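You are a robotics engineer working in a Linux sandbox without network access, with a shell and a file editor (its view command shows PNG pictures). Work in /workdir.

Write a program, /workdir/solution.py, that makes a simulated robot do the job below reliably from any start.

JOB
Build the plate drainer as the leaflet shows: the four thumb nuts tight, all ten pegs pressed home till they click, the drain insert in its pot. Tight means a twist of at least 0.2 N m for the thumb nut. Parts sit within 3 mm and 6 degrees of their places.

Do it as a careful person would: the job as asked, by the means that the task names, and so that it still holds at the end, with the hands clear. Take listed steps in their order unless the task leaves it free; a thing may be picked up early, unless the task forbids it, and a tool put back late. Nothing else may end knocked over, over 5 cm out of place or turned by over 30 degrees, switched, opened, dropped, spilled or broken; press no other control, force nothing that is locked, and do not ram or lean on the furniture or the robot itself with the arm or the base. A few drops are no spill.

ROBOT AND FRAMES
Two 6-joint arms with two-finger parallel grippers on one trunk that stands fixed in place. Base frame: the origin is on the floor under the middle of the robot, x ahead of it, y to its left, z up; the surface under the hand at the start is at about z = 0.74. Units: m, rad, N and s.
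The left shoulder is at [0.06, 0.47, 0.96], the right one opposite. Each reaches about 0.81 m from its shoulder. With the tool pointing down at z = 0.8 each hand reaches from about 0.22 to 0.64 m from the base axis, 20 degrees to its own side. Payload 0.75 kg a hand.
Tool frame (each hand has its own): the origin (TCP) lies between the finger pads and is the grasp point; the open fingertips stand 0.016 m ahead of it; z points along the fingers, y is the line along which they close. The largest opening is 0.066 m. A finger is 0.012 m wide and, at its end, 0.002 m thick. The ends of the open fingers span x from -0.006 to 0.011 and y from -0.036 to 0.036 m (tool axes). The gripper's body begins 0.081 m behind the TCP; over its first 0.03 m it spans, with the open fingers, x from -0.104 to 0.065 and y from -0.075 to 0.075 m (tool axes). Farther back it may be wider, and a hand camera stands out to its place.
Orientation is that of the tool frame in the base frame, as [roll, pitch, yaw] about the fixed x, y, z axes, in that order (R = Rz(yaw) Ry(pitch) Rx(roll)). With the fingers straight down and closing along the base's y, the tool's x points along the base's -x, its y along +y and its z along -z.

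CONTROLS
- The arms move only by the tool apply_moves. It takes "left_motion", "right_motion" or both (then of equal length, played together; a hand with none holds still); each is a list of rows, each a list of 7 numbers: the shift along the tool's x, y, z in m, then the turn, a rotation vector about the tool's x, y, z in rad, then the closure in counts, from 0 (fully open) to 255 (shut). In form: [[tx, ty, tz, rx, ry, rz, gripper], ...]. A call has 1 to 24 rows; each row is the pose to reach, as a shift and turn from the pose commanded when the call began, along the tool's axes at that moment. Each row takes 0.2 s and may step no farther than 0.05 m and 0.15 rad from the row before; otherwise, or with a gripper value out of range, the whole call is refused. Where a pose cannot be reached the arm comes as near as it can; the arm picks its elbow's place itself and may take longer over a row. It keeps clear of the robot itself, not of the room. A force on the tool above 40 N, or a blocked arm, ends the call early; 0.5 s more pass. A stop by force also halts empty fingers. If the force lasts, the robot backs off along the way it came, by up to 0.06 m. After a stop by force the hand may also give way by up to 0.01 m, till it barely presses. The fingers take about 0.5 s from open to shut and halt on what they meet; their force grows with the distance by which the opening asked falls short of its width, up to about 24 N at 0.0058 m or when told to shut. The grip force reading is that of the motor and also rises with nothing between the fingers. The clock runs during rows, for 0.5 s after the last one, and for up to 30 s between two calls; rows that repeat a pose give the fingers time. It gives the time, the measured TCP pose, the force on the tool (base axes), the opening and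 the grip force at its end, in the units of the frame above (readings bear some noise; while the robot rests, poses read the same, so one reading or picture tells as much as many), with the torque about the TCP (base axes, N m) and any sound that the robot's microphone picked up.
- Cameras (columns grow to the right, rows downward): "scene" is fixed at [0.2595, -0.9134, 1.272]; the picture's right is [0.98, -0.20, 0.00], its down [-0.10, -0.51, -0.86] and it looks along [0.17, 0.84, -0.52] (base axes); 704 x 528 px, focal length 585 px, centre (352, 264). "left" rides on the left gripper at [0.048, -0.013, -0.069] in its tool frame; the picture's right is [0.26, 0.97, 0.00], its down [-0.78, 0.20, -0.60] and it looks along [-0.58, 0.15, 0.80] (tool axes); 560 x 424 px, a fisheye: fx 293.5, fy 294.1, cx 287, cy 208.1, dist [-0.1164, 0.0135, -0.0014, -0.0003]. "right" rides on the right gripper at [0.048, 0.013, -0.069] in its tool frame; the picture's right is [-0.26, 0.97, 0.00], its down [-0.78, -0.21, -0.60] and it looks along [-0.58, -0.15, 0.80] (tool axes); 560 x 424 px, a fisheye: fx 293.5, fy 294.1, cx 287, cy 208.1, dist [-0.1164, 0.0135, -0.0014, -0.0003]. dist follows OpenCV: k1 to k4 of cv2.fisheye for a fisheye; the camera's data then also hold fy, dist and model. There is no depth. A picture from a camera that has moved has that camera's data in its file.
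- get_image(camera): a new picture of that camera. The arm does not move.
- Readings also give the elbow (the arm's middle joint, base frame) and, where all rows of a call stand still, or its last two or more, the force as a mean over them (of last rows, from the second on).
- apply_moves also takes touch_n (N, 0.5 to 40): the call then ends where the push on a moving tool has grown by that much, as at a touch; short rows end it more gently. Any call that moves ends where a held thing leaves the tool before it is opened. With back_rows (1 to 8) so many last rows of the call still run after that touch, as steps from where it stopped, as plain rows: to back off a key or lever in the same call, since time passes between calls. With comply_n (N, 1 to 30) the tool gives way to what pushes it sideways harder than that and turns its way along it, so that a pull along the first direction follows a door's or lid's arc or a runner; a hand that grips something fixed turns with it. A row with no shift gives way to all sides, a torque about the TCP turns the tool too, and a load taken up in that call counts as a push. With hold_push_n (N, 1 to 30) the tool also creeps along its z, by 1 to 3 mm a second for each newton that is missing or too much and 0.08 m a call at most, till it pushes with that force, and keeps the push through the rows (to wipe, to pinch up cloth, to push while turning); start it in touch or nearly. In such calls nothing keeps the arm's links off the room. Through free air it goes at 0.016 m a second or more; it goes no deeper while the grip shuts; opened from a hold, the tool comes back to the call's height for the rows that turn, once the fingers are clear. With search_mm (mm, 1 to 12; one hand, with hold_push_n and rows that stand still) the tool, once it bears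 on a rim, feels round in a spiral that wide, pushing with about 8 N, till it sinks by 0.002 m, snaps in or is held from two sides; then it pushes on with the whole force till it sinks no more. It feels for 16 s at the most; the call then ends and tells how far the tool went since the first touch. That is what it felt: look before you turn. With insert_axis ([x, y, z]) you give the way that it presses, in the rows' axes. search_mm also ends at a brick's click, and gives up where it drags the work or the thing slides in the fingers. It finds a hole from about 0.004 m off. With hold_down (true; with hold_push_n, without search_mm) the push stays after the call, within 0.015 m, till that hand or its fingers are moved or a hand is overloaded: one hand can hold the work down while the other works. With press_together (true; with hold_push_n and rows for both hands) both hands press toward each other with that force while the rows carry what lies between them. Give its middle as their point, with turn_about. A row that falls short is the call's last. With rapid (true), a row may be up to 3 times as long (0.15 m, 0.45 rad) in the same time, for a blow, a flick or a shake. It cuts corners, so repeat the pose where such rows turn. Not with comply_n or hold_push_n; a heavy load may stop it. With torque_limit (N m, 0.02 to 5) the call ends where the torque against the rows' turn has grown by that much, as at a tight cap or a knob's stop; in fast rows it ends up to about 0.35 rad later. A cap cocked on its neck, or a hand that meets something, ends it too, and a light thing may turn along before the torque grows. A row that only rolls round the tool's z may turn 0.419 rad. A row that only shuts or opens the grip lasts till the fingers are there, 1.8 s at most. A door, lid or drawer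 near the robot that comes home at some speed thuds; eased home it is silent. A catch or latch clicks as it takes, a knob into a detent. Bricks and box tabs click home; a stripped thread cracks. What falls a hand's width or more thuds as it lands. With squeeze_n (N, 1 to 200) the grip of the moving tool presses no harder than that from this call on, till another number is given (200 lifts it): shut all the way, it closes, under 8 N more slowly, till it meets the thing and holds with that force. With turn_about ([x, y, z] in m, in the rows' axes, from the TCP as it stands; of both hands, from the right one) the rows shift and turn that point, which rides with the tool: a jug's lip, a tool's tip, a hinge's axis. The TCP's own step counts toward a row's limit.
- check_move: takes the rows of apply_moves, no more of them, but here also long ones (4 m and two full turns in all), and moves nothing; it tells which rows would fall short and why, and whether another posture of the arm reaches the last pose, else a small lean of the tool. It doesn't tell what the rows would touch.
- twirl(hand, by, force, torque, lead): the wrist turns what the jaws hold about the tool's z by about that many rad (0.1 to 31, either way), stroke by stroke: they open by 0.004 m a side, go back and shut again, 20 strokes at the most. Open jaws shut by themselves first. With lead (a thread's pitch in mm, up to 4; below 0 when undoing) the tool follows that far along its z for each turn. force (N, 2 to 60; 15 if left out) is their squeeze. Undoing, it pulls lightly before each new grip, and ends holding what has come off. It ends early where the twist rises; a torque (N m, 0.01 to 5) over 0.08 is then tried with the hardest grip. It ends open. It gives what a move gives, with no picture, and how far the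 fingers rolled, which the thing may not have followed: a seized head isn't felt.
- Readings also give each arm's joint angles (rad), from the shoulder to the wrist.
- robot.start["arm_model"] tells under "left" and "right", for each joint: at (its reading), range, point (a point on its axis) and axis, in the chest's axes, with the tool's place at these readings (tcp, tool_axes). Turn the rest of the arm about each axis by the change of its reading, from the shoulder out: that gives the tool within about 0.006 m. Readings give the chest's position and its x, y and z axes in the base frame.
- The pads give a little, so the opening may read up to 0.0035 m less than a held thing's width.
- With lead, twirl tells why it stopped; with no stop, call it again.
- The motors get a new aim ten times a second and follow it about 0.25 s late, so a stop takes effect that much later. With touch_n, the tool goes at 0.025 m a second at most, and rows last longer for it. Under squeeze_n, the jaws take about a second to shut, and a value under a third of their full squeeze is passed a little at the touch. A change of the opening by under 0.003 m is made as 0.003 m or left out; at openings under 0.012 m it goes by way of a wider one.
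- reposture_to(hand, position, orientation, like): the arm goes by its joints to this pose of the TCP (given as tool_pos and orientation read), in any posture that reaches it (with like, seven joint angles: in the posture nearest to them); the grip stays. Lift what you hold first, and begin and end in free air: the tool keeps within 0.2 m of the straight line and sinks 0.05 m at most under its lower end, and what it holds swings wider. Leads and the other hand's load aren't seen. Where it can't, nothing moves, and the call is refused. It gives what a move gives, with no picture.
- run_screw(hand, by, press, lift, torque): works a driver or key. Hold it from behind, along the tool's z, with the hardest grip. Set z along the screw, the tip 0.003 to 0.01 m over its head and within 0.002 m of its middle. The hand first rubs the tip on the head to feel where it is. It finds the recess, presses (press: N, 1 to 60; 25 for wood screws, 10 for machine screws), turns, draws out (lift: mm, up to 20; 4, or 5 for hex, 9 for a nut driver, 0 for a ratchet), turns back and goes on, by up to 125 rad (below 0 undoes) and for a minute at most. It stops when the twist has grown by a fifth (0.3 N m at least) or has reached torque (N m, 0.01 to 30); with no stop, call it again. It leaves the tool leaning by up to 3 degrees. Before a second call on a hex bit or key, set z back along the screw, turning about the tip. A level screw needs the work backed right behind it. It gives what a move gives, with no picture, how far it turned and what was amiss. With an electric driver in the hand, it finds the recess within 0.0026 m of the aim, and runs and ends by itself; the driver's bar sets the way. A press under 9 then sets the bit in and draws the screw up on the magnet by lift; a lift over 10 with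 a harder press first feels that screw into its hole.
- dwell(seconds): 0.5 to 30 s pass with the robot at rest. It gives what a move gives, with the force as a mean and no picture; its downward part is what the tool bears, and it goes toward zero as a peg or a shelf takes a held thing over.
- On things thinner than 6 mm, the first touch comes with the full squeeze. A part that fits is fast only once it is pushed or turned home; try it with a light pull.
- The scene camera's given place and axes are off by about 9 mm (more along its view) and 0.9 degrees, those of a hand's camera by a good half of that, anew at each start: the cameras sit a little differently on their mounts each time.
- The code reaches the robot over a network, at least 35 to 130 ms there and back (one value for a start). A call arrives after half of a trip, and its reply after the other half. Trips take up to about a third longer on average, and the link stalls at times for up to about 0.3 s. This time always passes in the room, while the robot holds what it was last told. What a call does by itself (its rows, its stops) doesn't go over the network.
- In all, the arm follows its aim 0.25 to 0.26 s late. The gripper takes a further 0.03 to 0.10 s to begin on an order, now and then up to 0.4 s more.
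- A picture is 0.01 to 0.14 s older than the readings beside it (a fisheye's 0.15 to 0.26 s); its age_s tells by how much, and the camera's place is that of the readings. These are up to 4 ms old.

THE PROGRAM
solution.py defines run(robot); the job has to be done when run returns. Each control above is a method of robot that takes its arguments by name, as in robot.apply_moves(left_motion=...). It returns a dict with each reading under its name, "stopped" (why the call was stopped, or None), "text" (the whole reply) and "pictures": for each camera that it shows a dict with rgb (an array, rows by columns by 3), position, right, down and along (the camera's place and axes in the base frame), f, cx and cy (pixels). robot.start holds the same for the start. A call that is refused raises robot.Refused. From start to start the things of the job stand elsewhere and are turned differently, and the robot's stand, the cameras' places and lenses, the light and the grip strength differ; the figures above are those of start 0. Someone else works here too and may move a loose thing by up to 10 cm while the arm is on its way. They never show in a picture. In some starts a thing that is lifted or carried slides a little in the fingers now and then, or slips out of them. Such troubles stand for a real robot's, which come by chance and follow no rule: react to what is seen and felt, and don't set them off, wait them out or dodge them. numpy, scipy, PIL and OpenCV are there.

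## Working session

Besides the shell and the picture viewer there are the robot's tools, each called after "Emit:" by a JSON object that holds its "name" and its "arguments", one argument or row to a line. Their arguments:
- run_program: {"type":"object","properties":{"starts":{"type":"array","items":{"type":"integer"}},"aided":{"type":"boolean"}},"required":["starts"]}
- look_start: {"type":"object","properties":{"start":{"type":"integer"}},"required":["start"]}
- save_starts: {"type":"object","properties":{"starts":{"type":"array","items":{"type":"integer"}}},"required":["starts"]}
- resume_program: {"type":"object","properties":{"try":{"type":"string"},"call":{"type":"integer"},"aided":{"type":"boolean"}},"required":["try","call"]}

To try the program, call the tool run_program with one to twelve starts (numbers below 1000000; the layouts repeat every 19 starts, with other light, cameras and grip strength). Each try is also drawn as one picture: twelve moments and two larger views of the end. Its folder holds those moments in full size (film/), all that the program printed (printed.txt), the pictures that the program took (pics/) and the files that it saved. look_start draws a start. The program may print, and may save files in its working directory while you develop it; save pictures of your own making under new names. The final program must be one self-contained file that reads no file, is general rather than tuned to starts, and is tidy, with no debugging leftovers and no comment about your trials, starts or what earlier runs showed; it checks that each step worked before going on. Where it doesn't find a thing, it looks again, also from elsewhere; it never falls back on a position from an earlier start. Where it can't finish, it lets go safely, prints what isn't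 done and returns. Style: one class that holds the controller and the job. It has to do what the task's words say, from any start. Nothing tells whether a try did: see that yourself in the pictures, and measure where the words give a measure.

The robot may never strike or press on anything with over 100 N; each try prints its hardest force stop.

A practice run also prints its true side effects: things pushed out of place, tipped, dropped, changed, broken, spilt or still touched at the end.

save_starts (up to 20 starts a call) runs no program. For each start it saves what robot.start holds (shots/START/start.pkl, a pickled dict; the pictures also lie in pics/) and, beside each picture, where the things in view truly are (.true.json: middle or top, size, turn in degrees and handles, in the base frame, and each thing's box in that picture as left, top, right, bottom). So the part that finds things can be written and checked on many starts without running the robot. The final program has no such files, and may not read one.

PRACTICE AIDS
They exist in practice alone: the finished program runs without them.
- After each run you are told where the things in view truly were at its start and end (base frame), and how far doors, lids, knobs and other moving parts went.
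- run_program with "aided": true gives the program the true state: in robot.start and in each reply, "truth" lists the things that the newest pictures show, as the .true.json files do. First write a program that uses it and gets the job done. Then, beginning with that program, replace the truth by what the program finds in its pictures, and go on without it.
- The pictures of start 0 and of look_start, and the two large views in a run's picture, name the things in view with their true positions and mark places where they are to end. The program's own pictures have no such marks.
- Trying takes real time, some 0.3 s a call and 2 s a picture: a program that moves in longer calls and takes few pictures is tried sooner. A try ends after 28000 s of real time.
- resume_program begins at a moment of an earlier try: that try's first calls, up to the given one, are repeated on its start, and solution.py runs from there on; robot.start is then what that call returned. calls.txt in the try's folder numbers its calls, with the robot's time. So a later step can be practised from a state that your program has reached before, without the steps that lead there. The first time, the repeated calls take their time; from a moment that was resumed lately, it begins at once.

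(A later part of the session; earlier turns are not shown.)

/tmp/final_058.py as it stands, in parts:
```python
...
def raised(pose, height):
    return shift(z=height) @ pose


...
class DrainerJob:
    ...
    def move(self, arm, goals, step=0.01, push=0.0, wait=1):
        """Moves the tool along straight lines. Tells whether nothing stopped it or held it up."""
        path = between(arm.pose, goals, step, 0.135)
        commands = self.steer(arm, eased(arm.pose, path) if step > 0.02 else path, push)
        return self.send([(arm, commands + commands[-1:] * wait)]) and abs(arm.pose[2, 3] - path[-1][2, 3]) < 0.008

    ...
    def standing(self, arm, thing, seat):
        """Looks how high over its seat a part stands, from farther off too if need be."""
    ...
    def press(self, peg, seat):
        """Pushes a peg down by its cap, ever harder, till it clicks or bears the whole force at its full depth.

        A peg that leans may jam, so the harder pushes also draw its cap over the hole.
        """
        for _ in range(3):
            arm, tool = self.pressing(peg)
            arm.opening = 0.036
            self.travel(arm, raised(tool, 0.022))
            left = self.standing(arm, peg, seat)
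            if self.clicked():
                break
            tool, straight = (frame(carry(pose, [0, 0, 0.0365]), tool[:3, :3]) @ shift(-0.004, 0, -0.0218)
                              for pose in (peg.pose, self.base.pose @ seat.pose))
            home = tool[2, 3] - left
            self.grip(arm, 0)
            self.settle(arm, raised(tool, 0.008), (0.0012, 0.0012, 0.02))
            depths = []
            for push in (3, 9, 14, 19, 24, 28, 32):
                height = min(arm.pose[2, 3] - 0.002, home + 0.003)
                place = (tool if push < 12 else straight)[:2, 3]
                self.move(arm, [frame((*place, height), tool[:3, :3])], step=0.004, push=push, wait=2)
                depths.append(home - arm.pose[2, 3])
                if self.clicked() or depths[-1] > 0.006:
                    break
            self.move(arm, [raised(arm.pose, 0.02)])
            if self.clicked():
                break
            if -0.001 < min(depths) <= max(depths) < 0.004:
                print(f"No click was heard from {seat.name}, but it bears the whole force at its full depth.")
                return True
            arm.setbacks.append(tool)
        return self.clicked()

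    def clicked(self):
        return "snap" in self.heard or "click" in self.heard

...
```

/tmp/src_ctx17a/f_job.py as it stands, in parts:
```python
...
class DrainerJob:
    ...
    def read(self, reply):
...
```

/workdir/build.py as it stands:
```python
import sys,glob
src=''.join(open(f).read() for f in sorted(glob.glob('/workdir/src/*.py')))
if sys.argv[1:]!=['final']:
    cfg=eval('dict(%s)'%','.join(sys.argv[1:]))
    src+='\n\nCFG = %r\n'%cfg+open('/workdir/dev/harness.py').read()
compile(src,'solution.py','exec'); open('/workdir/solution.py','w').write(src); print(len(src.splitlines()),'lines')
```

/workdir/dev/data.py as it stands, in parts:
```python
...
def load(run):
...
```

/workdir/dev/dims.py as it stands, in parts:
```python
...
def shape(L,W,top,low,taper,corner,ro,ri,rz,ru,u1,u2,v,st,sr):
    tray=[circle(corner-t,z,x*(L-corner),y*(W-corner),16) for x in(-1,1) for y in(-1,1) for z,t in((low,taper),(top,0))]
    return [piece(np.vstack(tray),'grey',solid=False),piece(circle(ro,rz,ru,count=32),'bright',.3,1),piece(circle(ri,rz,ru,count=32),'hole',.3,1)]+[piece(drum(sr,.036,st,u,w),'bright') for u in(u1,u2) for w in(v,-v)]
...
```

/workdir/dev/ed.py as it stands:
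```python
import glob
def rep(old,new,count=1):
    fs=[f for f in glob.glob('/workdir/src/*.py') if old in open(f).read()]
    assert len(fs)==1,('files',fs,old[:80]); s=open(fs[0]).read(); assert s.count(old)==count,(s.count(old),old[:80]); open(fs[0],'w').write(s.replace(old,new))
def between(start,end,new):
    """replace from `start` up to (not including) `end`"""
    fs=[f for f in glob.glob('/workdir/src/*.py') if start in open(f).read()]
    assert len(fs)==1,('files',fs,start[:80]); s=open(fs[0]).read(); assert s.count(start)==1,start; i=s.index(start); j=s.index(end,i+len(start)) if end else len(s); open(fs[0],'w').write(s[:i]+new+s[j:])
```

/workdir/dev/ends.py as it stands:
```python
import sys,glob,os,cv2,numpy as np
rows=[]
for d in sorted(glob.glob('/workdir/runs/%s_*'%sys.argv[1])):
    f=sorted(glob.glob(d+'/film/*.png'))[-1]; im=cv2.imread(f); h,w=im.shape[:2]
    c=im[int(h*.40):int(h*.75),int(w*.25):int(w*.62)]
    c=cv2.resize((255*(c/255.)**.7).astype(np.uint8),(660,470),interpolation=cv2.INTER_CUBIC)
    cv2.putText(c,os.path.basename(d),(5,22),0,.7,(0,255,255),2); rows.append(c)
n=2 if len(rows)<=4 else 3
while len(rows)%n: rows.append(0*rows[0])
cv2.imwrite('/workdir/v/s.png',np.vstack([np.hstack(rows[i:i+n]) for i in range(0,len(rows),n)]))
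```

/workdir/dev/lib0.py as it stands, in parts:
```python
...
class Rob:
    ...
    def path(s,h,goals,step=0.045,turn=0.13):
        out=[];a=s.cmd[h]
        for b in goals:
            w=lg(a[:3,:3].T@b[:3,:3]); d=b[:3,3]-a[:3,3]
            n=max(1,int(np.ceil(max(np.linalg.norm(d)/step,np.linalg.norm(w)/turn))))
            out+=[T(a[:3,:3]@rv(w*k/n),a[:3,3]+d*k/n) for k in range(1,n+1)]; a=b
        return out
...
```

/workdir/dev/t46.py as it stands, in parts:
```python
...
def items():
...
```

```bash
cd /workdir; ./py dev/ends.py 059; for s in 69 70 72 74 79 109; do cut -d' ' -f4 runs/059_start$s/calls.txt | sort | uniq -c | tr '\n' ' '; echo; done; ls runs/059_start79/pics/*.png | wc -l; ls runs/059_start79/pics | sort -n | tail -5; cat runs/059_start79/pics/$(ls runs/059_start79/pics | sort -n | grep json | tail -1); ls runs/059_start79/film; head -3 runs/059_start79/calls.txt
```

```text
    719 apply_moves       1 dwell     143 get_image       9 reposture_to 
    701 apply_moves       1 dwell     140 get_image       9 reposture_to 
    734 apply_moves       1 dwell     147 get_image       9 reposture_to 
    745 apply_moves       1 dwell     147 get_image       9 reposture_to 
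    963 apply_moves       1 dwell     217 get_image       9 reposture_to 
    729 apply_moves       1 dwell     148 get_image       9 reposture_to 
220
1233_right.png
1240_right.json
1240_right.png
1253_right.json
1253_right.png
{"position": [0.3181, -0.1226, 0.9665], "right": [-0.6295, 0.777, -0.0064], "down": [0.6278, 0.5134, 0.5851], "along": [0.4579, 0.3642, -0.811], "f": 293.5, "cx": 287.0, "cy": 208.1, "fy": 294.1, "dist": [-0.1164, 0.0135, -0.0014, -0.0003], "model": "fisheye", "age_s": 0.201}00_0s.png
01_58s.png
02_112s.png
03_164s.png
04_257s.png
05_398s.png
06_617s.png
07_807s.png
08_1003s.png
09_1175s.png
10_1450s.png
11_1741s.png
1 1.1 s reposture_to
2 2.1 s reposture_to
3 3.1 s apply_moves
```

View /workdir/v/s.png

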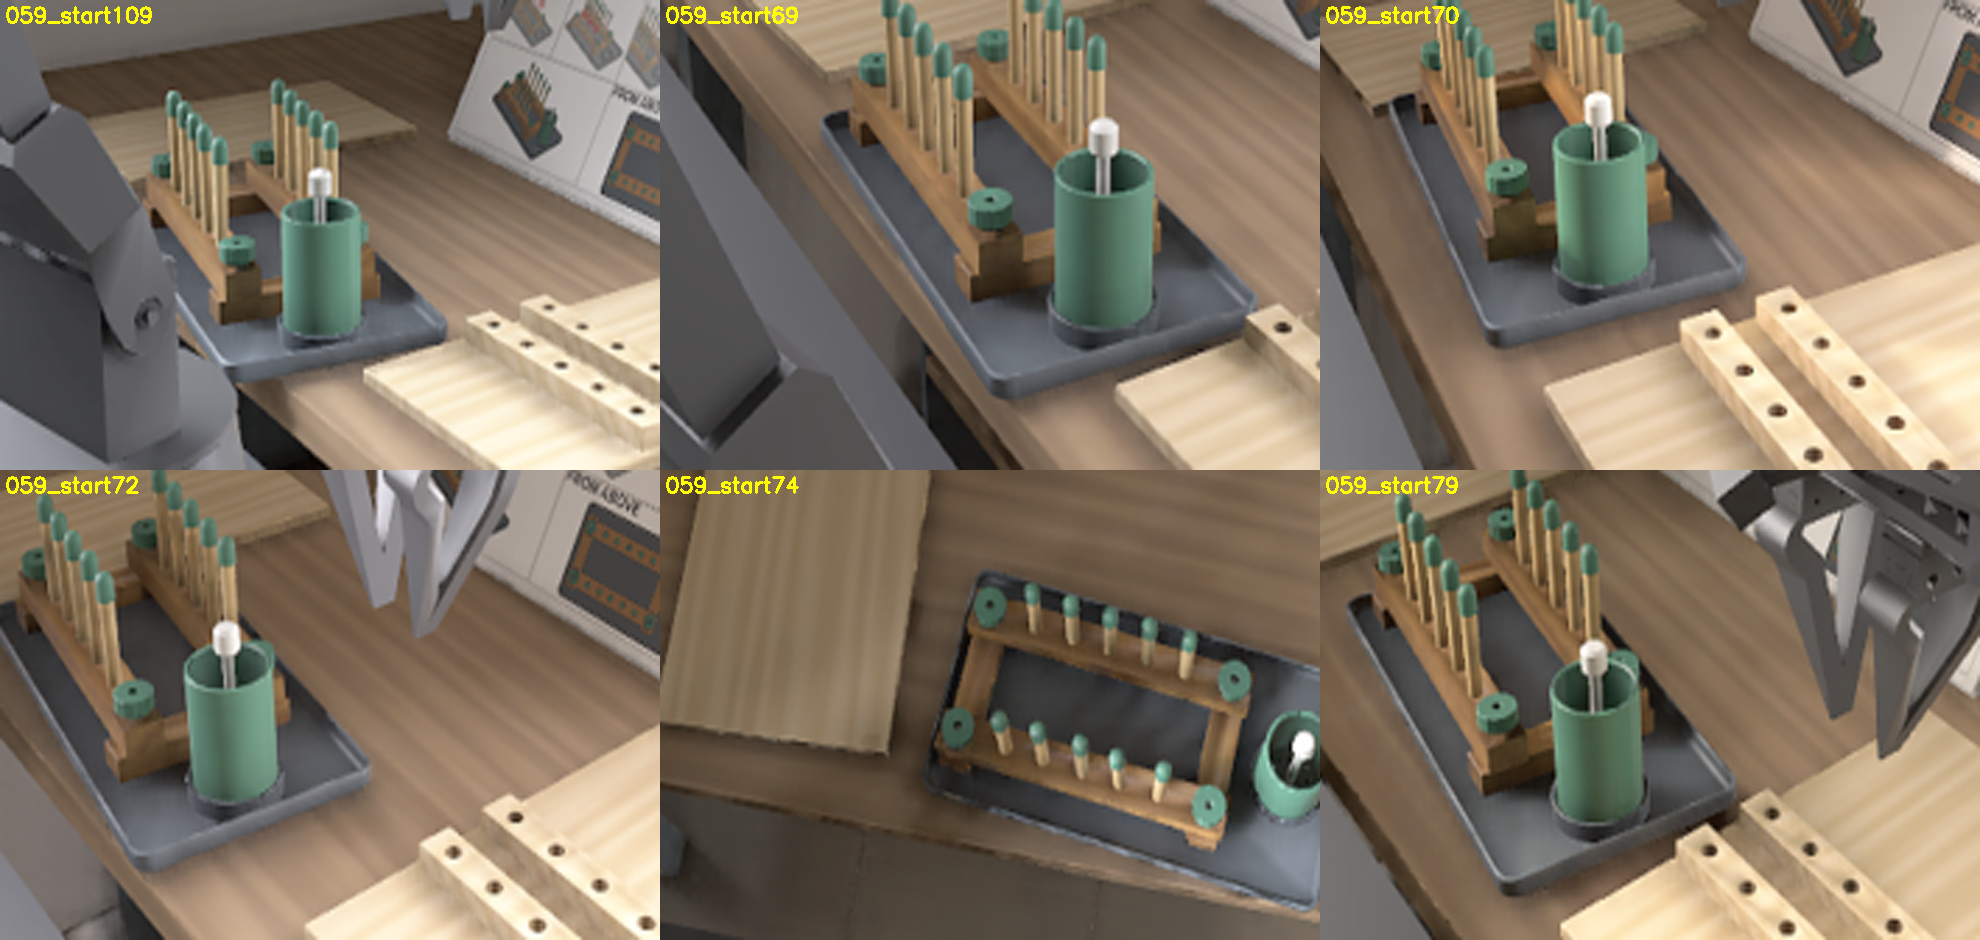

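```bash
cd /workdir; cat > dev/pp.py <<'EOF'
import sys,glob,os,cv2,json,numpy as np
d='/workdir/runs/'+sys.argv[1]
fs=sorted([f for f in glob.glob(d+'/pics/*.png') if not os.path.basename(f).startswith('000')],key=lambda f:int(os.path.basename(f).split('_')[0]))
calls=[l.split() for l in open(d+'/calls.txt') if 'get_image' in l]
print(len(fs),len(calls))
if len(sys.argv)==2:
    for i,(f,c) in enumerate(zip(fs,calls)):
        j=json.load(open(f[:-3]+'json')); p=np.array(j['position']); a=np.array(j['along'])
        print(i,c[0],c[1],os.path.basename(f)[-9:-4],(p*1000).round().astype(int),((p+a*(p[2]-.8)/-a[2])[:2]*1000).round().astype(int))
else:
    idx=[int(x) for x in sys.argv[3:]]; n=int(sys.argv[2]); ims=[]
    for i in idx:
        im=(255*(cv2.imread(fs[i])/255.)**.7).astype(np.uint8); cv2.putText(im,'%d #%s %ss'%(i,calls[i][0],calls[i][1]),(5,22),0,.7,(0,255,255),2); ims.append(im)
    while len(ims)%n: ims.append(0*ims[0])
    im=np.vstack([np.hstack(ims[i:i+n]) for i in range(0,len(ims),n)]); s=min(1,2000/im.shape[1])
    cv2.imwrite('/workdir/v/s.png',cv2.resize(im,None,fx=s,fy=s,interpolation=cv2.INTER_AREA))
EOF
./py dev/pp.py 059_start79 | tail -n +28
```

```text
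26 44 52.5 right [ 296 -113  869] [332 -76]
27 50 61.8 right [ 464 -304  861] [ 495 -272]
28 54 65.7 right [ 464 -305  884] [ 507 -260]
29 56 70.5 right [262  30 855] [305  82]
30 64 82.3 right [ 288 -155  846] [ 314 -206]
31 68 86.7 right [ 284 -151  866] [ 322 -224]
32 71 95.1 _left [269 236 879] [285 209]
33 78 104.7 _left [336 537 863] [361 540]
34 82 108.5 _left [336 536 882] [370 540]
35 86 117.5 right [237 -43 868] [280 -19]
36 93 128.2 right [ 399 -423  853] [ 437 -433]
37 97 132.3 right [ 398 -423  872] [ 449 -436]
38 100 141.0 _left [388 253 884] [408 195]
39 103 143.7 right [ 413 -107  877] [424 -32]
40 112 155.5 _left [281 210 904] [301 136]
41 115 164.0 _left [335 536 880] [367 540]
42 123 177.2 _left [381   6 898] [344 -10]
43 142 211.7 _left [388 -40 894] [353 -55]
44 144 213.9 _left [381   7 898] [344  -8]
45 146 215.3 _left [386  -2 894] [353 -16]
46 165 257.3 _left [395  32 867] [395  59]
47 169 261.7 _left [396  35 886] [396  70]
48 172 269.9 _left [405  67 969] [347 -70]
49 174 274.2 _left [338  58 958] [464 -57]
50 176 278.4 _left [341  -9 973] [451  55]
51 179 290.5 _left [403  93 864] [389  15]
52 185 299.2 _left [533 245 840] [544 197]
53 189 302.9 _left [531 243 863] [548 168]
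54 192 310.6 _left [290 190 884] [307 132]
55 195 313.4 right [ 298 -181  883] [ 312 -122]
56 204 323.3 _left [282 208 905] [302 133]
57 207 331.0 _left [531 261 841] [549 173]
58 215 343.2 _left [301 -22 856] [424  -1]
59 224 354.1 _left [293 -57 847] [396 -40]
60 226 358.3 _left [446 326 883] [506 340]
61 233 368.2 _left [315 118 890] [380 136]
62 242 378.6 _left [314 152 880] [371 167]
63 245 384.8 _left [528 497 869] [465 550]
64 253 399.9 _left [375 123 874] [392  33]
65 261 409.1 _left [412 129 882] [431  28]
66 263 413.7 _left [404 369 881] [462 385]
67 270 424.8 _left [356 105 888] [373  42]
68 276 431.9 _left [356 105 887] [372  45]
69 284 441.5 _left [321 105 896] [338  38]
70 287 449.3 right [ 399 -424  871] [ 450 -437]
71 294 459.9 right [382 -71 887] [438 -38]
72 301 470.3 right [473 -29 883] [413 -49]
73 308 481.8 right [471 -30 879] [415 -49]
74 315 493.8 right [470 -31 878] [416 -49]
75 322 505.8 right [470 -31 878] [415 -49]
76 329 517.2 right [469 -31 877] [415 -49]
77 337 534.6 right [468 -32 876] [415 -49]
78 345 553.3 right [469 -31 877] [415 -48]
79 358 567.0 right [434 -93 916] [408 -13]
80 361 572.5 right [ 269 -221  880] [ 328 -212]
81 368 582.0 right [294 -78 890] [342 -31]
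82 379 596.8 right [374 -23 881] [318 -51]
83 386 609.7 right [371 -22 877] [320 -49]
84 393 623.3 right [367 -23 877] [316 -49]
85 401 638.0 right [366 -22 874] [316 -49]
86 409 652.6 right [364 -21 875] [314 -49]
87 417 665.6 right [362 -22 875] [311 -50]
88 426 686.8 right [359 -23 874] [308 -50]
89 436 697.4 right [343 -84 914] [288 -20]
90 438 701.8 right [ 557 -334  881] [ 586 -282]
91 445 712.8 right [412  -5 859] [369   0]
92 449 717.2 right [412  -6 879] [353  -1]
93 454 730.5 _left [313   8 877] [370   1]
94 461 739.5 _left [372 174 888] [433 152]
95 469 751.8 _left [454 121 882] [410 165]
96 476 764.4 _left [452 123 880] [410 164]
97 483 776.2 _left [454 123 879] [412 163]
98 490 788.8 _left [456 124 879] [414 164]
99 498 801.4 _left [457 128 875] [417 166]
100 505 813.4 _left [459 127 877] [418 166]
101 513 832.0 _left [461 127 876] [420 166]
102 524 843.8 _left [413 114 914] [433 199]
103 529 854.6 right [ 519 -329  866] [ 492 -252]
104 536 865.5 right [302  16 845] [357  13]
105 540 869.6 right [300  15 864] [380   9]
106 545 880.7 _left [315  21 878] [372  14]
107 552 890.2 _left [294 200 888] [346 163]
108 559 900.9 _left [369 133 880] [329 179]
109 566 913.2 _left [369 136 877] [332 179]
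110 573 925.6 _left [373 140 878] [335 183]
111 581 938.9 _left [377 142 876] [339 185]
112 589 952.5 _left [373 138 876] [336 181]
113 597 966.0 _left [370 135 876] [333 178]
114 605 979.4 _left [372 137 876] [335 181]
115 617 994.1 _left [295 158 914] [372 193]
116 622 1004.5 right [ 475 -230  893] [ 251 -513]
117 630 1019.6 right [366  70 889] [603 305]
118 638 1028.6 right [369  68 872] [558 256]
119 644 1041.0 _left [384 147 965] [490  90]
120 654 1058.2 right [ 407 -145  893] [ 258 -476]
121 662 1072.8 right [363  40 889] [601 276]
122 670 1081.7 right [364  38 876] [557 228]
123 676 1093.8 _left [381 117 965] [485  56]
124 686 1111.3 right [ 456 -150  906] [ 357 -370]
125 694 1125.8 right [362  12 900] [522 168]
126 704 1135.8 right [365  11 886] [501 142]
127 710 1147.7 _left [377  87 967] [480  19]
128 720 1165.1 right [ 455 -188  905] [ 356 -408]
129 728 1179.2 right [358 -18 902] [520 140]
130 737 1187.8 right [360 -20 889] [496 111]
131 741 1192.8 right [363 -19 948] [504 118]
132 749 1203.9 right [ 374 -213  918] [ 491 -134]
133 756 1213.1 right [363 -44 920] [472  56]
134 764 1221.2 right [363 -44 905] [455  41]
135 768 1226.1 right [362 -43 954] [489  68]
136 777 1240.1 right [ 449 -192  907] [ 210 -154]
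137 785 1253.3 right [295  72 898] [406 258]
138 797 1266.0 right [296  72 886] [391 232]
139 803 1278.8 _left [298 163 965] [396  93]
140 813 1295.1 right [ 407 -186  907] [ 308 -405]
141 821 1310.2 right [292  41 900] [405 232]
142 826 1315.0 right [294  41 903] [413 241]
143 834 1322.8 right [294  43 901] [414 243]
144 841 1329.6 right [294  41 902] [412 239]
145 848 1336.8 right [291  38 898] [415 246]
146 856 1345.0 right [290  37 884] [390 205]
147 862 1357.7 _left [294 135 965] [390  60]
148 872 1376.5 right [ 493 -361  907] [ 269 -263]
149 880 1389.7 right [286  10 902] [402 203]
150 882 1391.1 right [289   6 898] [414 222]
151 888 1397.0 right [289   7 899] [418 230]
152 895 1404.8 right [287   6 882] [387 175]
153 901 1417.3 _left [291 104 964] [383  25]
154 910 1431.7 right [ 320 -266  925] [ 459 -334]
155 917 1443.6 right [289 -12 919] [367 111]
156 922 1448.4 right [291 -12 920] [373 115]
157 930 1457.4 right [290 -14 905] [358  90]
158 934 1462.5 right [284 -10 954] [388 118]
159 942 1474.1 right [ 319 -304  922] [ 453 -371]
160 949 1485.5 right [286 -43 918] [365  81]
161 956 1492.2 right [287 -46 906] [355  59]
162 960 1497.5 right [287 -24 964] [369  62]
163 968 1508.8 right [ 524 -259  916] [ 642 -175]
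164 975 1518.7 right [ 308 -135  900] [402 -49]
165 976 1518.9 right [ 308 -135  900] [402 -49]
166 978 1520.4 right [ 306 -138  915] [409 -43]
167 986 1527.9 right [ 309 -135  889] [391 -60]
168 988 1529.4 right [ 306 -138  904] [399 -53]
169 990 1530.8 right [ 305 -139  914] [406 -48]
170 995 1535.5 right [ 308 -136  891] [392 -58]
171 997 1537.0 right [ 305 -139  907] [401 -52]
172 999 1538.5 right [ 306 -138  916] [411 -42]
173 1004 1543.4 right [ 306 -138  895] [392 -59]
174 1006 1544.9 right [ 306 -139  906] [400 -53]
175 1008 1546.3 right [ 308 -138  918] [417 -39]
176 1015 1553.8 right [ 307 -137  899] [399 -53]
177 1017 1555.1 right [ 305 -139  906] [400 -52]
178 1019 1556.5 right [ 306 -138  917] [412 -42]
179 1027 1565.0 right [ 308 -136  898] [400 -52]
180 1029 1566.3 right [ 306 -138  906] [401 -52]
181 1031 1567.8 right [ 307 -137  918] [415 -40]
182 1040 1576.8 right [ 308 -136  897] [402 -50]
183 1042 1578.3 right [ 305 -139  906] [402 -52]
184 1044 1579.8 right [ 305 -140  916] [408 -46]
185 1053 1588.5 right [ 307 -136  891] [392 -59]
186 1055 1590.0 right [ 306 -139  906] [402 -53]
187 1057 1591.4 right [ 306 -138  917] [414 -42]
188 1067 1601.1 right [ 306 -138  895] [393 -59]
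189 1069 1602.6 right [ 306 -140  905] [399 -55]
190 1071 1604.0 right [ 306 -138  916] [411 -43]
191 1077 1610.1 right [ 306 -137  896] [394 -57]
192 1079 1611.6 right [ 308 -140  907] [405 -52]
193 1081 1613.0 right [ 306 -138  918] [414 -39]
194 1088 1620.0 right [ 308 -136  890] [391 -59]
195 1090 1621.5 right [ 306 -138  907] [403 -49]
196 1092 1623.0 right [ 305 -140  916] [409 -46]
197 1100 1630.9 right [ 307 -138  898] [397 -56]
198 1102 1632.4 right [ 306 -139  907] [404 -51]
199 1104 1633.8 right [ 306 -140  919] [413 -42]
200 1108 1637.8 right [ 308 -135  896] [399 -53]
201 1110 1639.2 right [ 306 -137  907] [404 -48]
202 1112 1640.7 right [ 306 -138  918] [412 -41]
203 1122 1650.6 right [ 306 -138  897] [396 -57]
204 1124 1652.0 right [ 306 -139  905] [402 -53]
205 1126 1653.6 right [ 306 -138  920] [416 -39]
206 1136 1665.3 right [ 471 -282  897] [ 559 -201]
207 1140 1669.1 right [ 469 -283  926] [ 591 -174]
208 1143 1674.7 right [ 497 -192  968] [ 561 -297]
209 1145 1679.0 right [ 465 -252  958] [ 631 -208]
210 1147 1683.2 right [ 519 -287  965] [ 530 -143]
211 1149 1686.4 right [ 484 -304  928] [ 531 -222]
212 1156 1696.1 right [ 318 -127  904] [377 -80]
213 1166 1706.4 right [ 316 -125  926] [389 -66]
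214 1168 1710.1 right [ 309 -406  954] [ 425 -409]
215 1175 1720.4 right [ 318 -126 1005] [437 -31]
216 1188 1735.1 right [ 318 -123  966] [412 -48]
```

```bash
cd /workdir; ./py dev/pp.py 059_start79 4 141 142 143 144 145 146 147 153 164 166 169 206; sed -n 846,874p runs/059_start79/calls.txt | tr '\n' ';'
```

```text
217 217
846 1335.6 s apply_moves;847 1336.7 s apply_moves;848 1336.8 s get_image;849 1338.0 s apply_moves;850 1338.9 s apply_moves;851 1339.8 s apply_moves;852 1341.2 s apply_moves;853 1342.3 s apply_moves;854 1343.5 s apply_moves;855 1344.9 s apply_moves;856 1345.0 s get_image;857 1346.2 s apply_moves;858 1348.0 s apply_moves;859 1352.8 s apply_moves;860 1353.9 s apply_moves;861 1357.7 s apply_moves;862 1357.7 s get_image;863 1359.2 s apply_moves;864 1360.3 s apply_moves;865 1361.9 s apply_moves;866 1363.0 s apply_moves;867 1364.3 s apply_moves;868 1365.7 s apply_moves;869 1369.5 s apply_moves;870 1374.1 s apply_moves;871 1376.5 s apply_moves;872 1376.5 s get_image;873 1377.7 s apply_moves;874 1379.0 s apply_moves;
```

View /workdir/v/s.png

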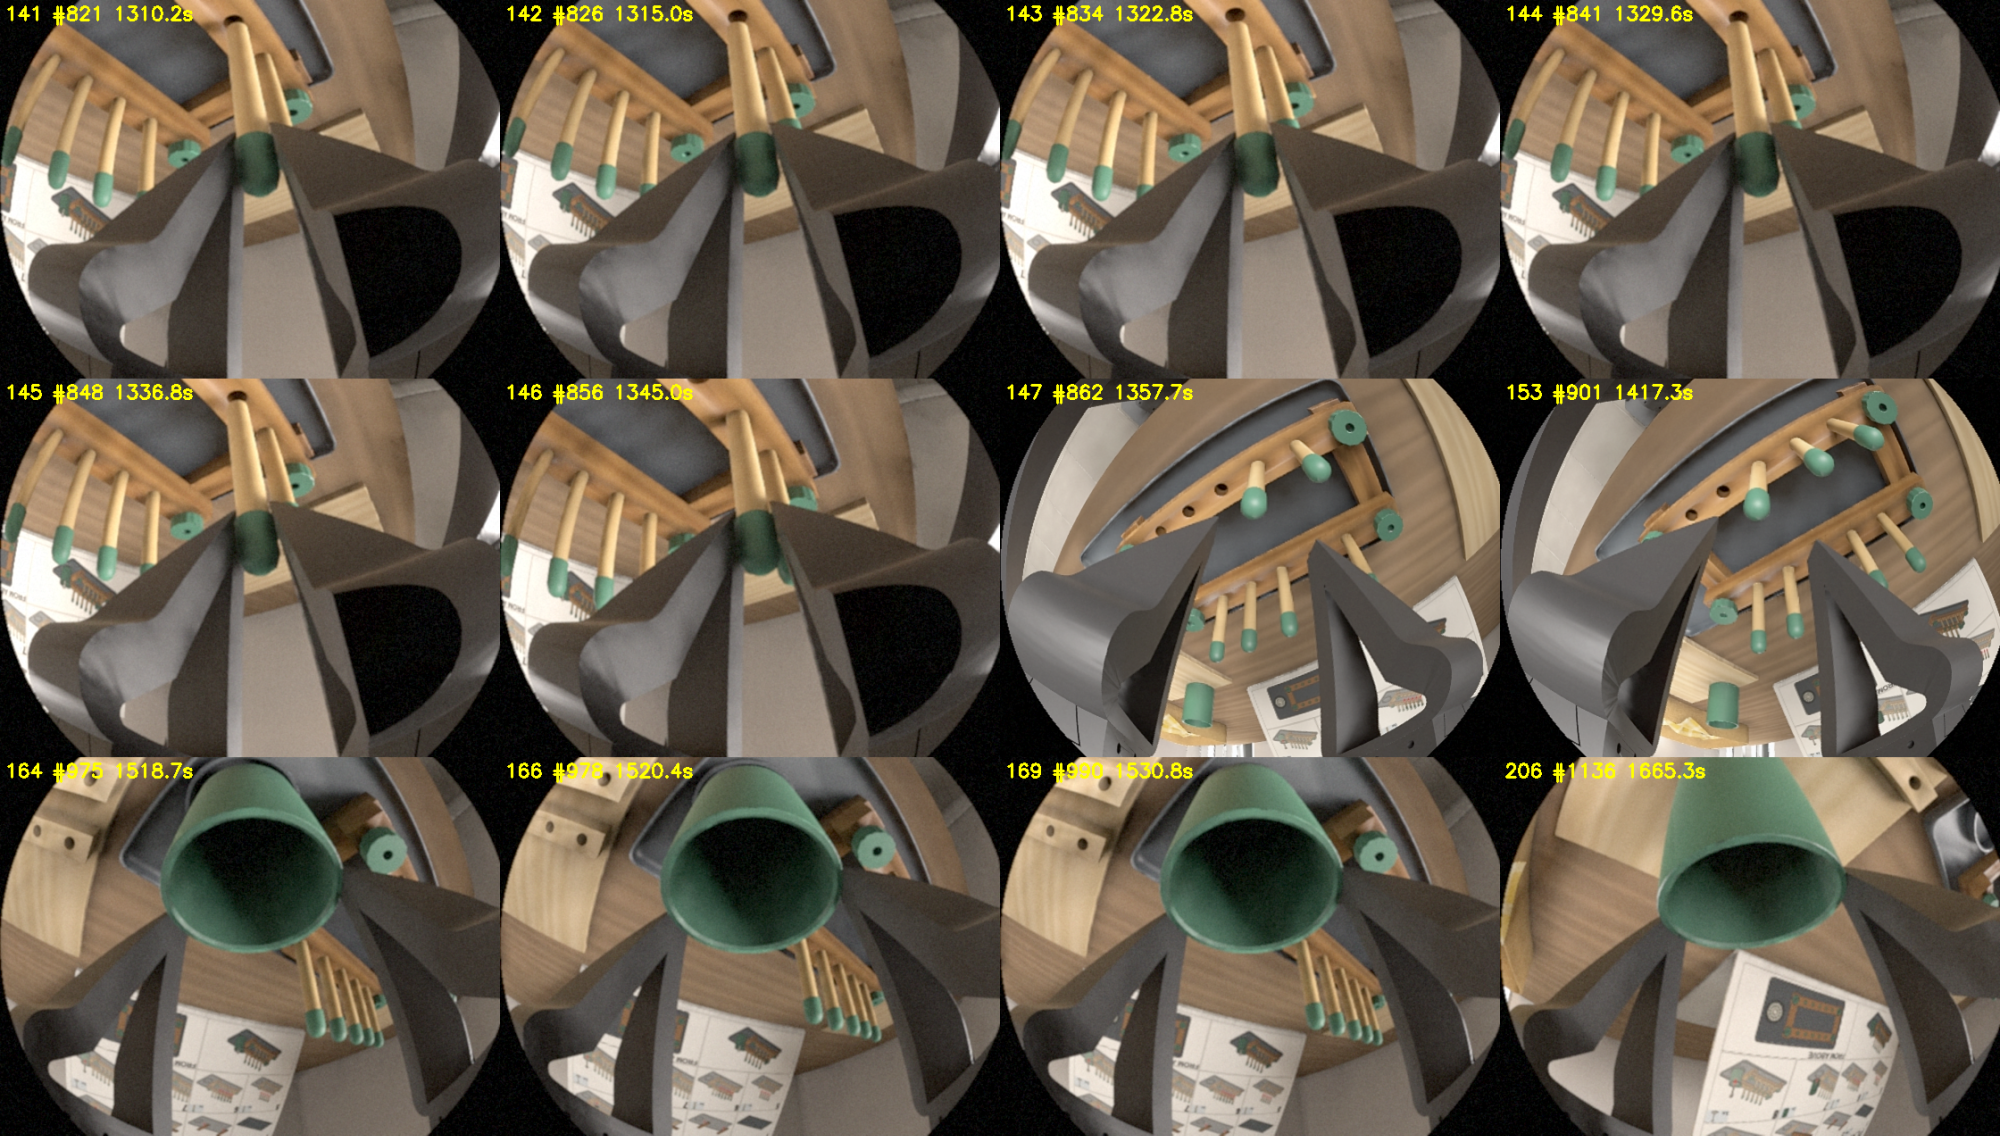

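```bash
cd /workdir; cmp solution.py /tmp/final_058.py && echo same; cat > solution.py <<'EOF'
import numpy as np
def pegs(r):
    out = []
    for t in r.get("truth", []) or []:
        if isinstance(t, dict) and "peg" in str(t.get("name", t)) and "rail" not in str(t.get("name", "")):
            m = t.get("middle")
            if m is not None and m[0] < 0.36 and m[1] > 0.05:
                out.append(t)
    return out
def run(robot):
    s = robot.start
    print("START heard:", s.get("heard"), s["left_tool_pos"], s["left_wrist_force"])
    print(s["text"][-300:])
    r = robot.get_image(camera="scene"); print(str(r.get("truth"))[:300]); print(pegs(r))
    for i in range(4):
        r = robot.apply_moves(left_motion=[[0, 0, 0.003, 0, 0, 0, 255]] * 3)
        print(i, r.get("heard"), r["stopped"], r["left_tool_pos"], r["left_wrist_force"])
        print([p.get("middle") for p in pegs(robot.get_image(camera="scene"))])
    r = robot.apply_moves(left_motion=[[0, 0, -0.02, 0, 0, 0, 255], [0, 0, -0.045, 0, 0, 0, 255]])
    print(r.get("heard")); print(pegs(robot.get_image(camera="scene")))
EOF
```

```text
same
```

Emit:
{"name": "resume_program", "arguments": {
  "try": "059_start79",
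  "call": 867,
  "aided": true
}}

```text
start 79: the program ran to its end; ended at 1370 s after 11 calls; force stops 0; side effects: none; picture: runs/060_start79/film.png
truly, at the start (base frame, m): drainer base middle [0.496, 0.075, 0.764], turned -86.0 degrees; short bearer middle [0.282, 0.232, 0.748], turned 97.0 degrees; peg rail middle [0.447, 0.379, 0.759], turned 1.0 degrees; short bearer middle [0.509, 0.335, 0.758], turned 179.0 degrees; peg rail middle [0.48, 0.536, 0.755], turned 128.0 degrees; cutlery pot middle [0.573, -0.225, 0.79], turned 17.0 degrees; drain insert middle [0.355, -0.408, 0.79], turned 48.0 degrees; thumb nut middle [0.28, -0.016, 0.747], turned 151.0 degrees; thumb nut middle [0.303, 0.08, 0.747], turned 163.0 degrees; thumb nut middle [0.331, -0.076, 0.747], turned 105.0 degrees; thumb nut middle [0.58, -0.291, 0.757], turned -61.0 degrees; plate peg middle [0.375, -0.179, 0.792], turned -90.0 degrees; plate peg middle [0.375, -0.217, 0.792], turned -90.0 degrees; plate peg middle [0.375, -0.255, 0.792], turned -90.0 degrees; plate peg middle [0.375, -0.293, 0.792], turned -90.0 degrees; plate peg middle [0.375, -0.331, 0.792], turned -90.0 degrees
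truly, at the end (base frame, m): drainer base middle [0.366, 0.03, 0.764], turned -97.0 degrees; short bearer middle [0.358, -0.035, 0.754], turned -6.0 degrees; peg rail middle [0.325, 0.073, 0.771], turned -97.0 degrees; short bearer middle [0.382, 0.171, 0.754], turned 174.0 degrees; peg rail middle [0.415, 0.063, 0.771], turned -97.0 degrees; cutlery pot middle [0.573, -0.229, 0.79], turned 18.0 degrees; drain insert middle [0.355, -0.408, 0.79], turned 48.0 degrees; thumb nut middle [0.403, -0.04, 0.787], turned 118.0 degrees; thumb nut middle [0.314, -0.03, 0.787], turned 57.0 degrees; thumb nut middle [0.338, 0.176, 0.787], turned -35.0 degrees; thumb nut middle [0.427, 0.166, 0.787], turned 16.0 degrees; plate peg middle [0.332, 0.137, 0.809], turned 165.0 degrees; plate peg middle [0.418, 0.095, 0.809], turned 67.0 degrees; plate peg middle [0.328, 0.106, 0.809], turned 84.0 degrees; plate peg middle [0.377, -0.301, 0.792], turned -89.0 degrees; plate peg middle [0.377, -0.339, 0.792], turned -89.0 degrees
START heard: snap [0.3302, 0.1067, 0.8686] [2.1, -3.0, 9.7]
e: 0.0
right_joint angles: [0.213, -0.407, 0.0, 2.112, -0.003, 1.452, 0.209]
right_elbow: [-0.0031, -0.484, 1.259]
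left joints allow a turn about the tool's z of: [2.967, -2.967]
chest position: [-0.0002, 0.0, 0.9599]
chest axes: [[1.0, 0.0, 0.0001], [0.0, 1.0, 0.0], [-0.0001, 0.0, 1.0]]
heard: snap
[{'name': 'drainer base', 'centre': [0.366, 0.03, 0.764], 'size': [0.335, 0.17, 0.049], 'yaw': -97.0, 'tilt': 0, 'foot_top_z': [0.74, 0.789]}, {'name': 'short bearer', 'centre': [0.358, -0.035, 0.754], 'size': [0.128, 0.026, 0.016], 'yaw': -6.0, 'tilt': 0, 'foot_top_z': [0.746, 0.762]}, {'name': 'pe
[]
0 None None [0.3305, 0.1069, 0.8674] [2.2, -2.9, 11.6]
[]
1 None None [0.3317, 0.1059, 0.8671] [1.5, -2.7, 15.6]
[]
2 None None [0.3326, 0.1047, 0.8668] [2.6, -4.8, 20.3]
[]
3 None None [0.3335, 0.1036, 0.8669] [5.1, -5.0, 24.2]
[]
None
[]
```

```bash
cd /workdir; cp /tmp/final_058.py solution.py
```

```text
(no output)
```

```bash
cd /workdir; cat > dev/t50.py <<'EOF'
import re,glob,collections
C=collections.Counter(); slides=[]
for f in sorted(glob.glob('/workdir/runs/05[345]*/log.txt')):
    t=open(f).read()
    for m in re.finditer(r'> press (.*?)\n(.*?)< press (\w+)',t,re.S):
        body=m[2]; after=body[body.rfind('- standing'):]
        calls=re.findall(r'#\d+ \S+ app ([LR])(\d+) \(([-\d.]+),([-\d.]+),([-\d.]+)\).*?F\[(.*?)\](.*)',after)
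        snap=[i for i,c in enumerate(calls) if 'snap' in c[6]]
        C[(len(calls), snap[0] if snap else None)]+=1
        if len(calls)>6: slides.append((f[14:25],[(c[4],c[5].split(',')[-1],'S'*('snap' in c[6])) for c in calls]))
print(sorted(C.items(),key=str))
for s in slides[:14]: print(s)
EOF
python3 dev/t50.py; grep -m1 -A32 '> press' runs/055_start57/log.txt | cut -c1-140
```

```text
[((0, None), 38), ((5, 3), 23), ((5, None), 1), ((6, 4), 44), ((6, None), 1), ((7, 5), 9), ((7, None), 2), ((8, 6), 4)]
('053_start67', [('889.6', ' 1', ''), ('882.5', ' -1', ''), ('883.0', ' 0', ''), ('870.9', ' 13', ''), ('871.1', ' 11', ''), ('870.5', ' 8', ''), ('864.7', ' 19', 'S'), ('886.8', ' -6', '')])
('053_start71', [('895.5', ' -1', ''), ('883.4', ' 3', ''), ('870.8', ' 6', ''), ('870.4', ' 17', ''), ('865.8', ' 2', ''), ('827.9', ' 0', ''), ('849.9', ' -4', '')])
('053_start71', [('891.0', ' -2', ''), ('888.3', ' -1', ''), ('889.1', ' -2', ''), ('889.3', ' -2', ''), ('865.0', ' 2', ''), ('856.3', ' 3', ''), ('879.1', ' -4', '')])
('054_start68', [('895.7', ' -2', ''), ('881.7', ' 4', ''), ('873.3', ' 6', ''), ('871.8', ' 12', ''), ('871.9', ' 9', ''), ('867.5', ' 21', 'S'), ('889.0', ' -5', '')])
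('054_start68', [('896.7', ' 1', ''), ('883.7', ' 3', ''), ('883.3', ' -2', ''), ('873.3', ' 8', ''), ('871.5', ' 9', ''), ('866.8', ' 17', 'S'), ('888.4', ' -5', '')])
('054_start68', [('895.6', ' 1', ''), ('883.1', ' 4', ''), ('881.7', ' -1', ''), ('882.3', ' -1', ''), ('872.9', ' 9', ''), ('871.1', ' 11', ''), ('866.4', ' 21', 'S'), ('888.3', ' -5', '')])
('054_start90', [('895.1', ' -1', ''), ('881.1', ' 3', ''), ('872.0', ' 8', ''), ('870.6', ' 12', ''), ('870.4', ' 10', ''), ('866.1', ' 18', 'S'), ('885.8', ' -4', '')])
('055_start57', [('895.7', ' -1', ''), ('878.8', ' 3', ''), ('877.3', ' -2', ''), ('870.5', ' 14', ''), ('870.0', ' 16', ''), ('867.0', ' 8', 'S'), ('887.7', ' -6', '')])
('055_start60', [('895.1', ' -1', ''), ('879.6', ' 4', ''), ('877.9', ' -3', ''), ('871.5', ' 11', ''), ('870.9', ' 15', ''), ('866.4', ' 22', 'S'), ('886.7', ' -6', '')])
('055_start60', [('896.3', ' -2', ''), ('880.3', ' 4', ''), ('872.5', ' 9', ''), ('871.5', ' 12', ''), ('869.2', ' 9', ''), ('867.2', ' 21', 'S'), ('888.3', ' -5', '')])
('055_start60', [('896.2', ' 0', ''), ('883.0', ' 0', ''), ('880.1', ' 0', ''), ('872.3', ' 11', ''), ('869.3', ' 17', ''), ('867.2', ' 14', 'S'), ('886.5', ' -6', '')])
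('055_start60', [('894.6', ' -2', ''), ('877.2', ' 3', ''), ('878.4', ' -2', ''), ('877.8', ' -2', ''), ('871.1', ' 10', ''), ('870.5', ' 15', ''), ('866.8', ' 13', 'S'), ('887.2', ' -6', '')])
('055_start60', [('895.2', ' 0', ''), ('881.2', ' 2', ''), ('881.2', ' 0', ''), ('871.7', ' 9', ''), ('871.4', ' 10', ''), ('866.8', ' 14', 'S'), ('887.4', ' -4', '')])
('055_start61', [('897.1', ' -1', ''), ('884.2', ' 0', ''), ('879.4', ' 2', ''), ('879.8', ' -2', ''), ('872.7', ' 9', ''), ('871.5', ' 14', ''), ('867.4', ' 15', 'S'), ('890.8', ' -4', '')])
  > press peg@(427.8,98.1,814.7) l0 peg 1 of the far row
    > travel left (430.6,95.2,895.0)l0
      #514 875.6 app R20 (291.1,-419.1,1020.9) s0.350 q5=0.26 F[7, 3, 2] Tz-0.04 w23.6
      #515 876.6 app R2 (290.9,-419.2,1020.7) s0.350 q5=0.26 F[7, 3, 0] Tz-0.03 w23.6
         e(0.9,0.8,0.7) 002202
      #516 880.6 app L17 (430.0,95.2,895.3) s0.545 q5=0.05 F[2, 0, 3] Tz0.01 w35.9
         e(-0.6,-0.1,0.3) 022102
    < travel True
      look #517
        - sight_base  = (373.7,1.4,738.0)l0 [4 fits s0.58 n140 d(1.4,0.0,-2.0) r(4.1,-1.7,6.4)]
      - aim peg 1 of the far row = (428.7,98.0,806.3)l0 [7 fits s0.64 n115 d(50.4,33.0,28.1) r(3.3,-1.4,10.1)]
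    - standing left peg@(427.8,98.1,814.7) l0 peg 1 of the far row = 0.004959 
    #518 881.6 app L1 (429.7,95.2,895.1) s0.545 q5=0.05 F[-2, 3, -2] Tz0.00 w0.0
    #519 882.8 app L3 (432.6,98.4,878.2) s0.541 q5=0.06 F[1, -1, 3] Tz-0.01 w0.0
       e(0.6,0.5,0.7) 222102
    #520 884.4 app L5 (433.8,97.5,871.2) s0.539 q5=0.05 F[4, -5, 12] Tz0.03 w0.0
       e(1.7,-0.4,3.6) 122100
    #521 885.7 app L4 (431.7,98.8,866.1) s0.538 q5=0.05 F[5, -4, 15] Tz-0.03 w0.0 HEARD snap
       e(-0.4,0.9,-1.4) 022112
    #522 887.1 app L4 (431.5,97.5,885.4) s0.541 q5=0.05 F[0, 1, -5] Tz-0.02 w0.0
       e(-0.2,-1.3,-0.7) 100121
  < press True
< install None
> bring_base 
< bring_base None
CHECKPOINT 522 t 887 wall 2077
> install peg 2 of the far row
  > pick peg@(473.3,-392.8,793.7) l0 right a-0.52 r0.0 o30 c2.0
    > travel right (471.6,-391.9,871.3)l29
      #523 891.2 app L17 (290.2,419.9,1021.2) s0.352 q5=-0.17 F[7, -2, 2] Tz0.00 w0.0
         e(0.2,-0.1,1.2) 202100
      #524 895.8 app R20 (452.5,-391.1,914.5) s0.488 q5=-2.16 F[-10, 1, 0] Tz0.03 w49.6
      #525 897.8 app R7 (469.9,-392.3,869.9) s0.504 q5=-2.57 F[-1, 0, 3] Tz0.01 w49.6
```

```bash
cd /workdir; cp -r src /tmp/src_058; cat > dev/e1.py <<'EOF'
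exec(open('/workdir/dev/ed.py').read())
rep('''        """Pushes a peg down by its cap, ever harder, till it clicks or bears the whole force at its full depth.

        A peg that leans may jam, so the harder pushes also draw its cap over the hole.
''','''        """Pushes a peg down by its cap, ever harder, till it clicks or bears the whole force at its full depth.

        The click comes just short of home, so one more firm push follows it.
        A peg that leans may jam, so the harder pushes also draw its cap over the hole.
''')
rep('''            left = self.standing(arm, peg, seat)
            if self.clicked():
                break
''','''            left = self.standing(arm, peg, seat)
''')
rep('''                place = (tool if push < 12 else straight)[:2, 3]
''','''                place, last = (tool if push < 12 else straight)[:2, 3], push > 12 and self.clicked()
''')
rep('''                if self.clicked() or depths[-1] > 0.006:
                    break
            self.move(arm, [raised(arm.pose, 0.02)])
''','''                if last or depths[-1] > 0.006:
                    break
            self.move(arm, [raised(arm.pose, 0.02 + max(depths[-1], 0))])
''')
EOF
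python3 dev/e1.py; python3 build.py final; diff solution.py /tmp/final_058.py; awk 'length>120' solution.py; python3 dev/unused.py; grep -n "def press(" -A36 solution.py
```

```text
2120 lines
2028d2027
<         The click comes just short of home, so one more firm push follows it.
2035a2035,2036
>             if self.clicked():
>                 break
2044c2045
<                 place, last = (tool if push < 12 else straight)[:2, 3], push > 12 and self.clicked()
---
>                 place = (tool if push < 12 else straight)[:2, 3]
2047c2048
<                 if last or depths[-1] > 0.006:
---
>                 if self.clicked() or depths[-1] > 0.006:
2049c2050
<             self.move(arm, [raised(arm.pose, 0.02 + max(depths[-1], 0))])
---
>             self.move(arm, [raised(arm.pose, 0.02)])
unused def __init__
triple blanks [] long []
[]
2025:    def press(self, peg, seat):
2026-        """Pushes a peg down by its cap, ever harder, till it clicks or bears the whole force at its full depth.
2027-
2028-        The click comes just short of home, so one more firm push follows it.
2029-        A peg that leans may jam, so the harder pushes also draw its cap over the hole.
2030-        """
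2031-        for _ in range(3):
2032-            arm, tool = self.pressing(peg)
2033-            arm.opening = 0.036
2034-            self.travel(arm, raised(tool, 0.022))
2035-            left = self.standing(arm, peg, seat)
2036-            tool, straight = (frame(carry(pose, [0, 0, 0.0365]), tool[:3, :3]) @ shift(-0.004, 0, -0.0218)
2037-                              for pose in (peg.pose, self.base.pose @ seat.pose))
2038-            home = tool[2, 3] - left
2039-            self.grip(arm, 0)
2040-            self.settle(arm, raised(tool, 0.008), (0.0012, 0.0012, 0.02))
2041-            depths = []
2042-            for push in (3, 9, 14, 19, 24, 28, 32):
2043-                height = min(arm.pose[2, 3] - 0.002, home + 0.003)
2044-                place, last = (tool if push < 12 else straight)[:2, 3], push > 12 and self.clicked()
2045-                self.move(arm, [frame((*place, height), tool[:3, :3])], step=0.004, push=push, wait=2)
2046-                depths.append(home - arm.pose[2, 3])
2047-                if last or depths[-1] > 0.006:
2048-                    break
2049-            self.move(arm, [raised(arm.pose, 0.02 + max(depths[-1], 0))])
2050-            if self.clicked():
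2051-                break
2052-            if -0.001 < min(depths) <= max(depths) < 0.004:
2053-                print(f"No click was heard from {seat.name}, but it bears the whole force at its full depth.")
2054-                return True
2055-            arm.setbacks.append(tool)
2056-        return self.clicked()
2057-
2058-    def clicked(self):
2059-        return "snap" in self.heard or "click" in self.heard
2060-
2061-    def check(self, thing, seat):
```

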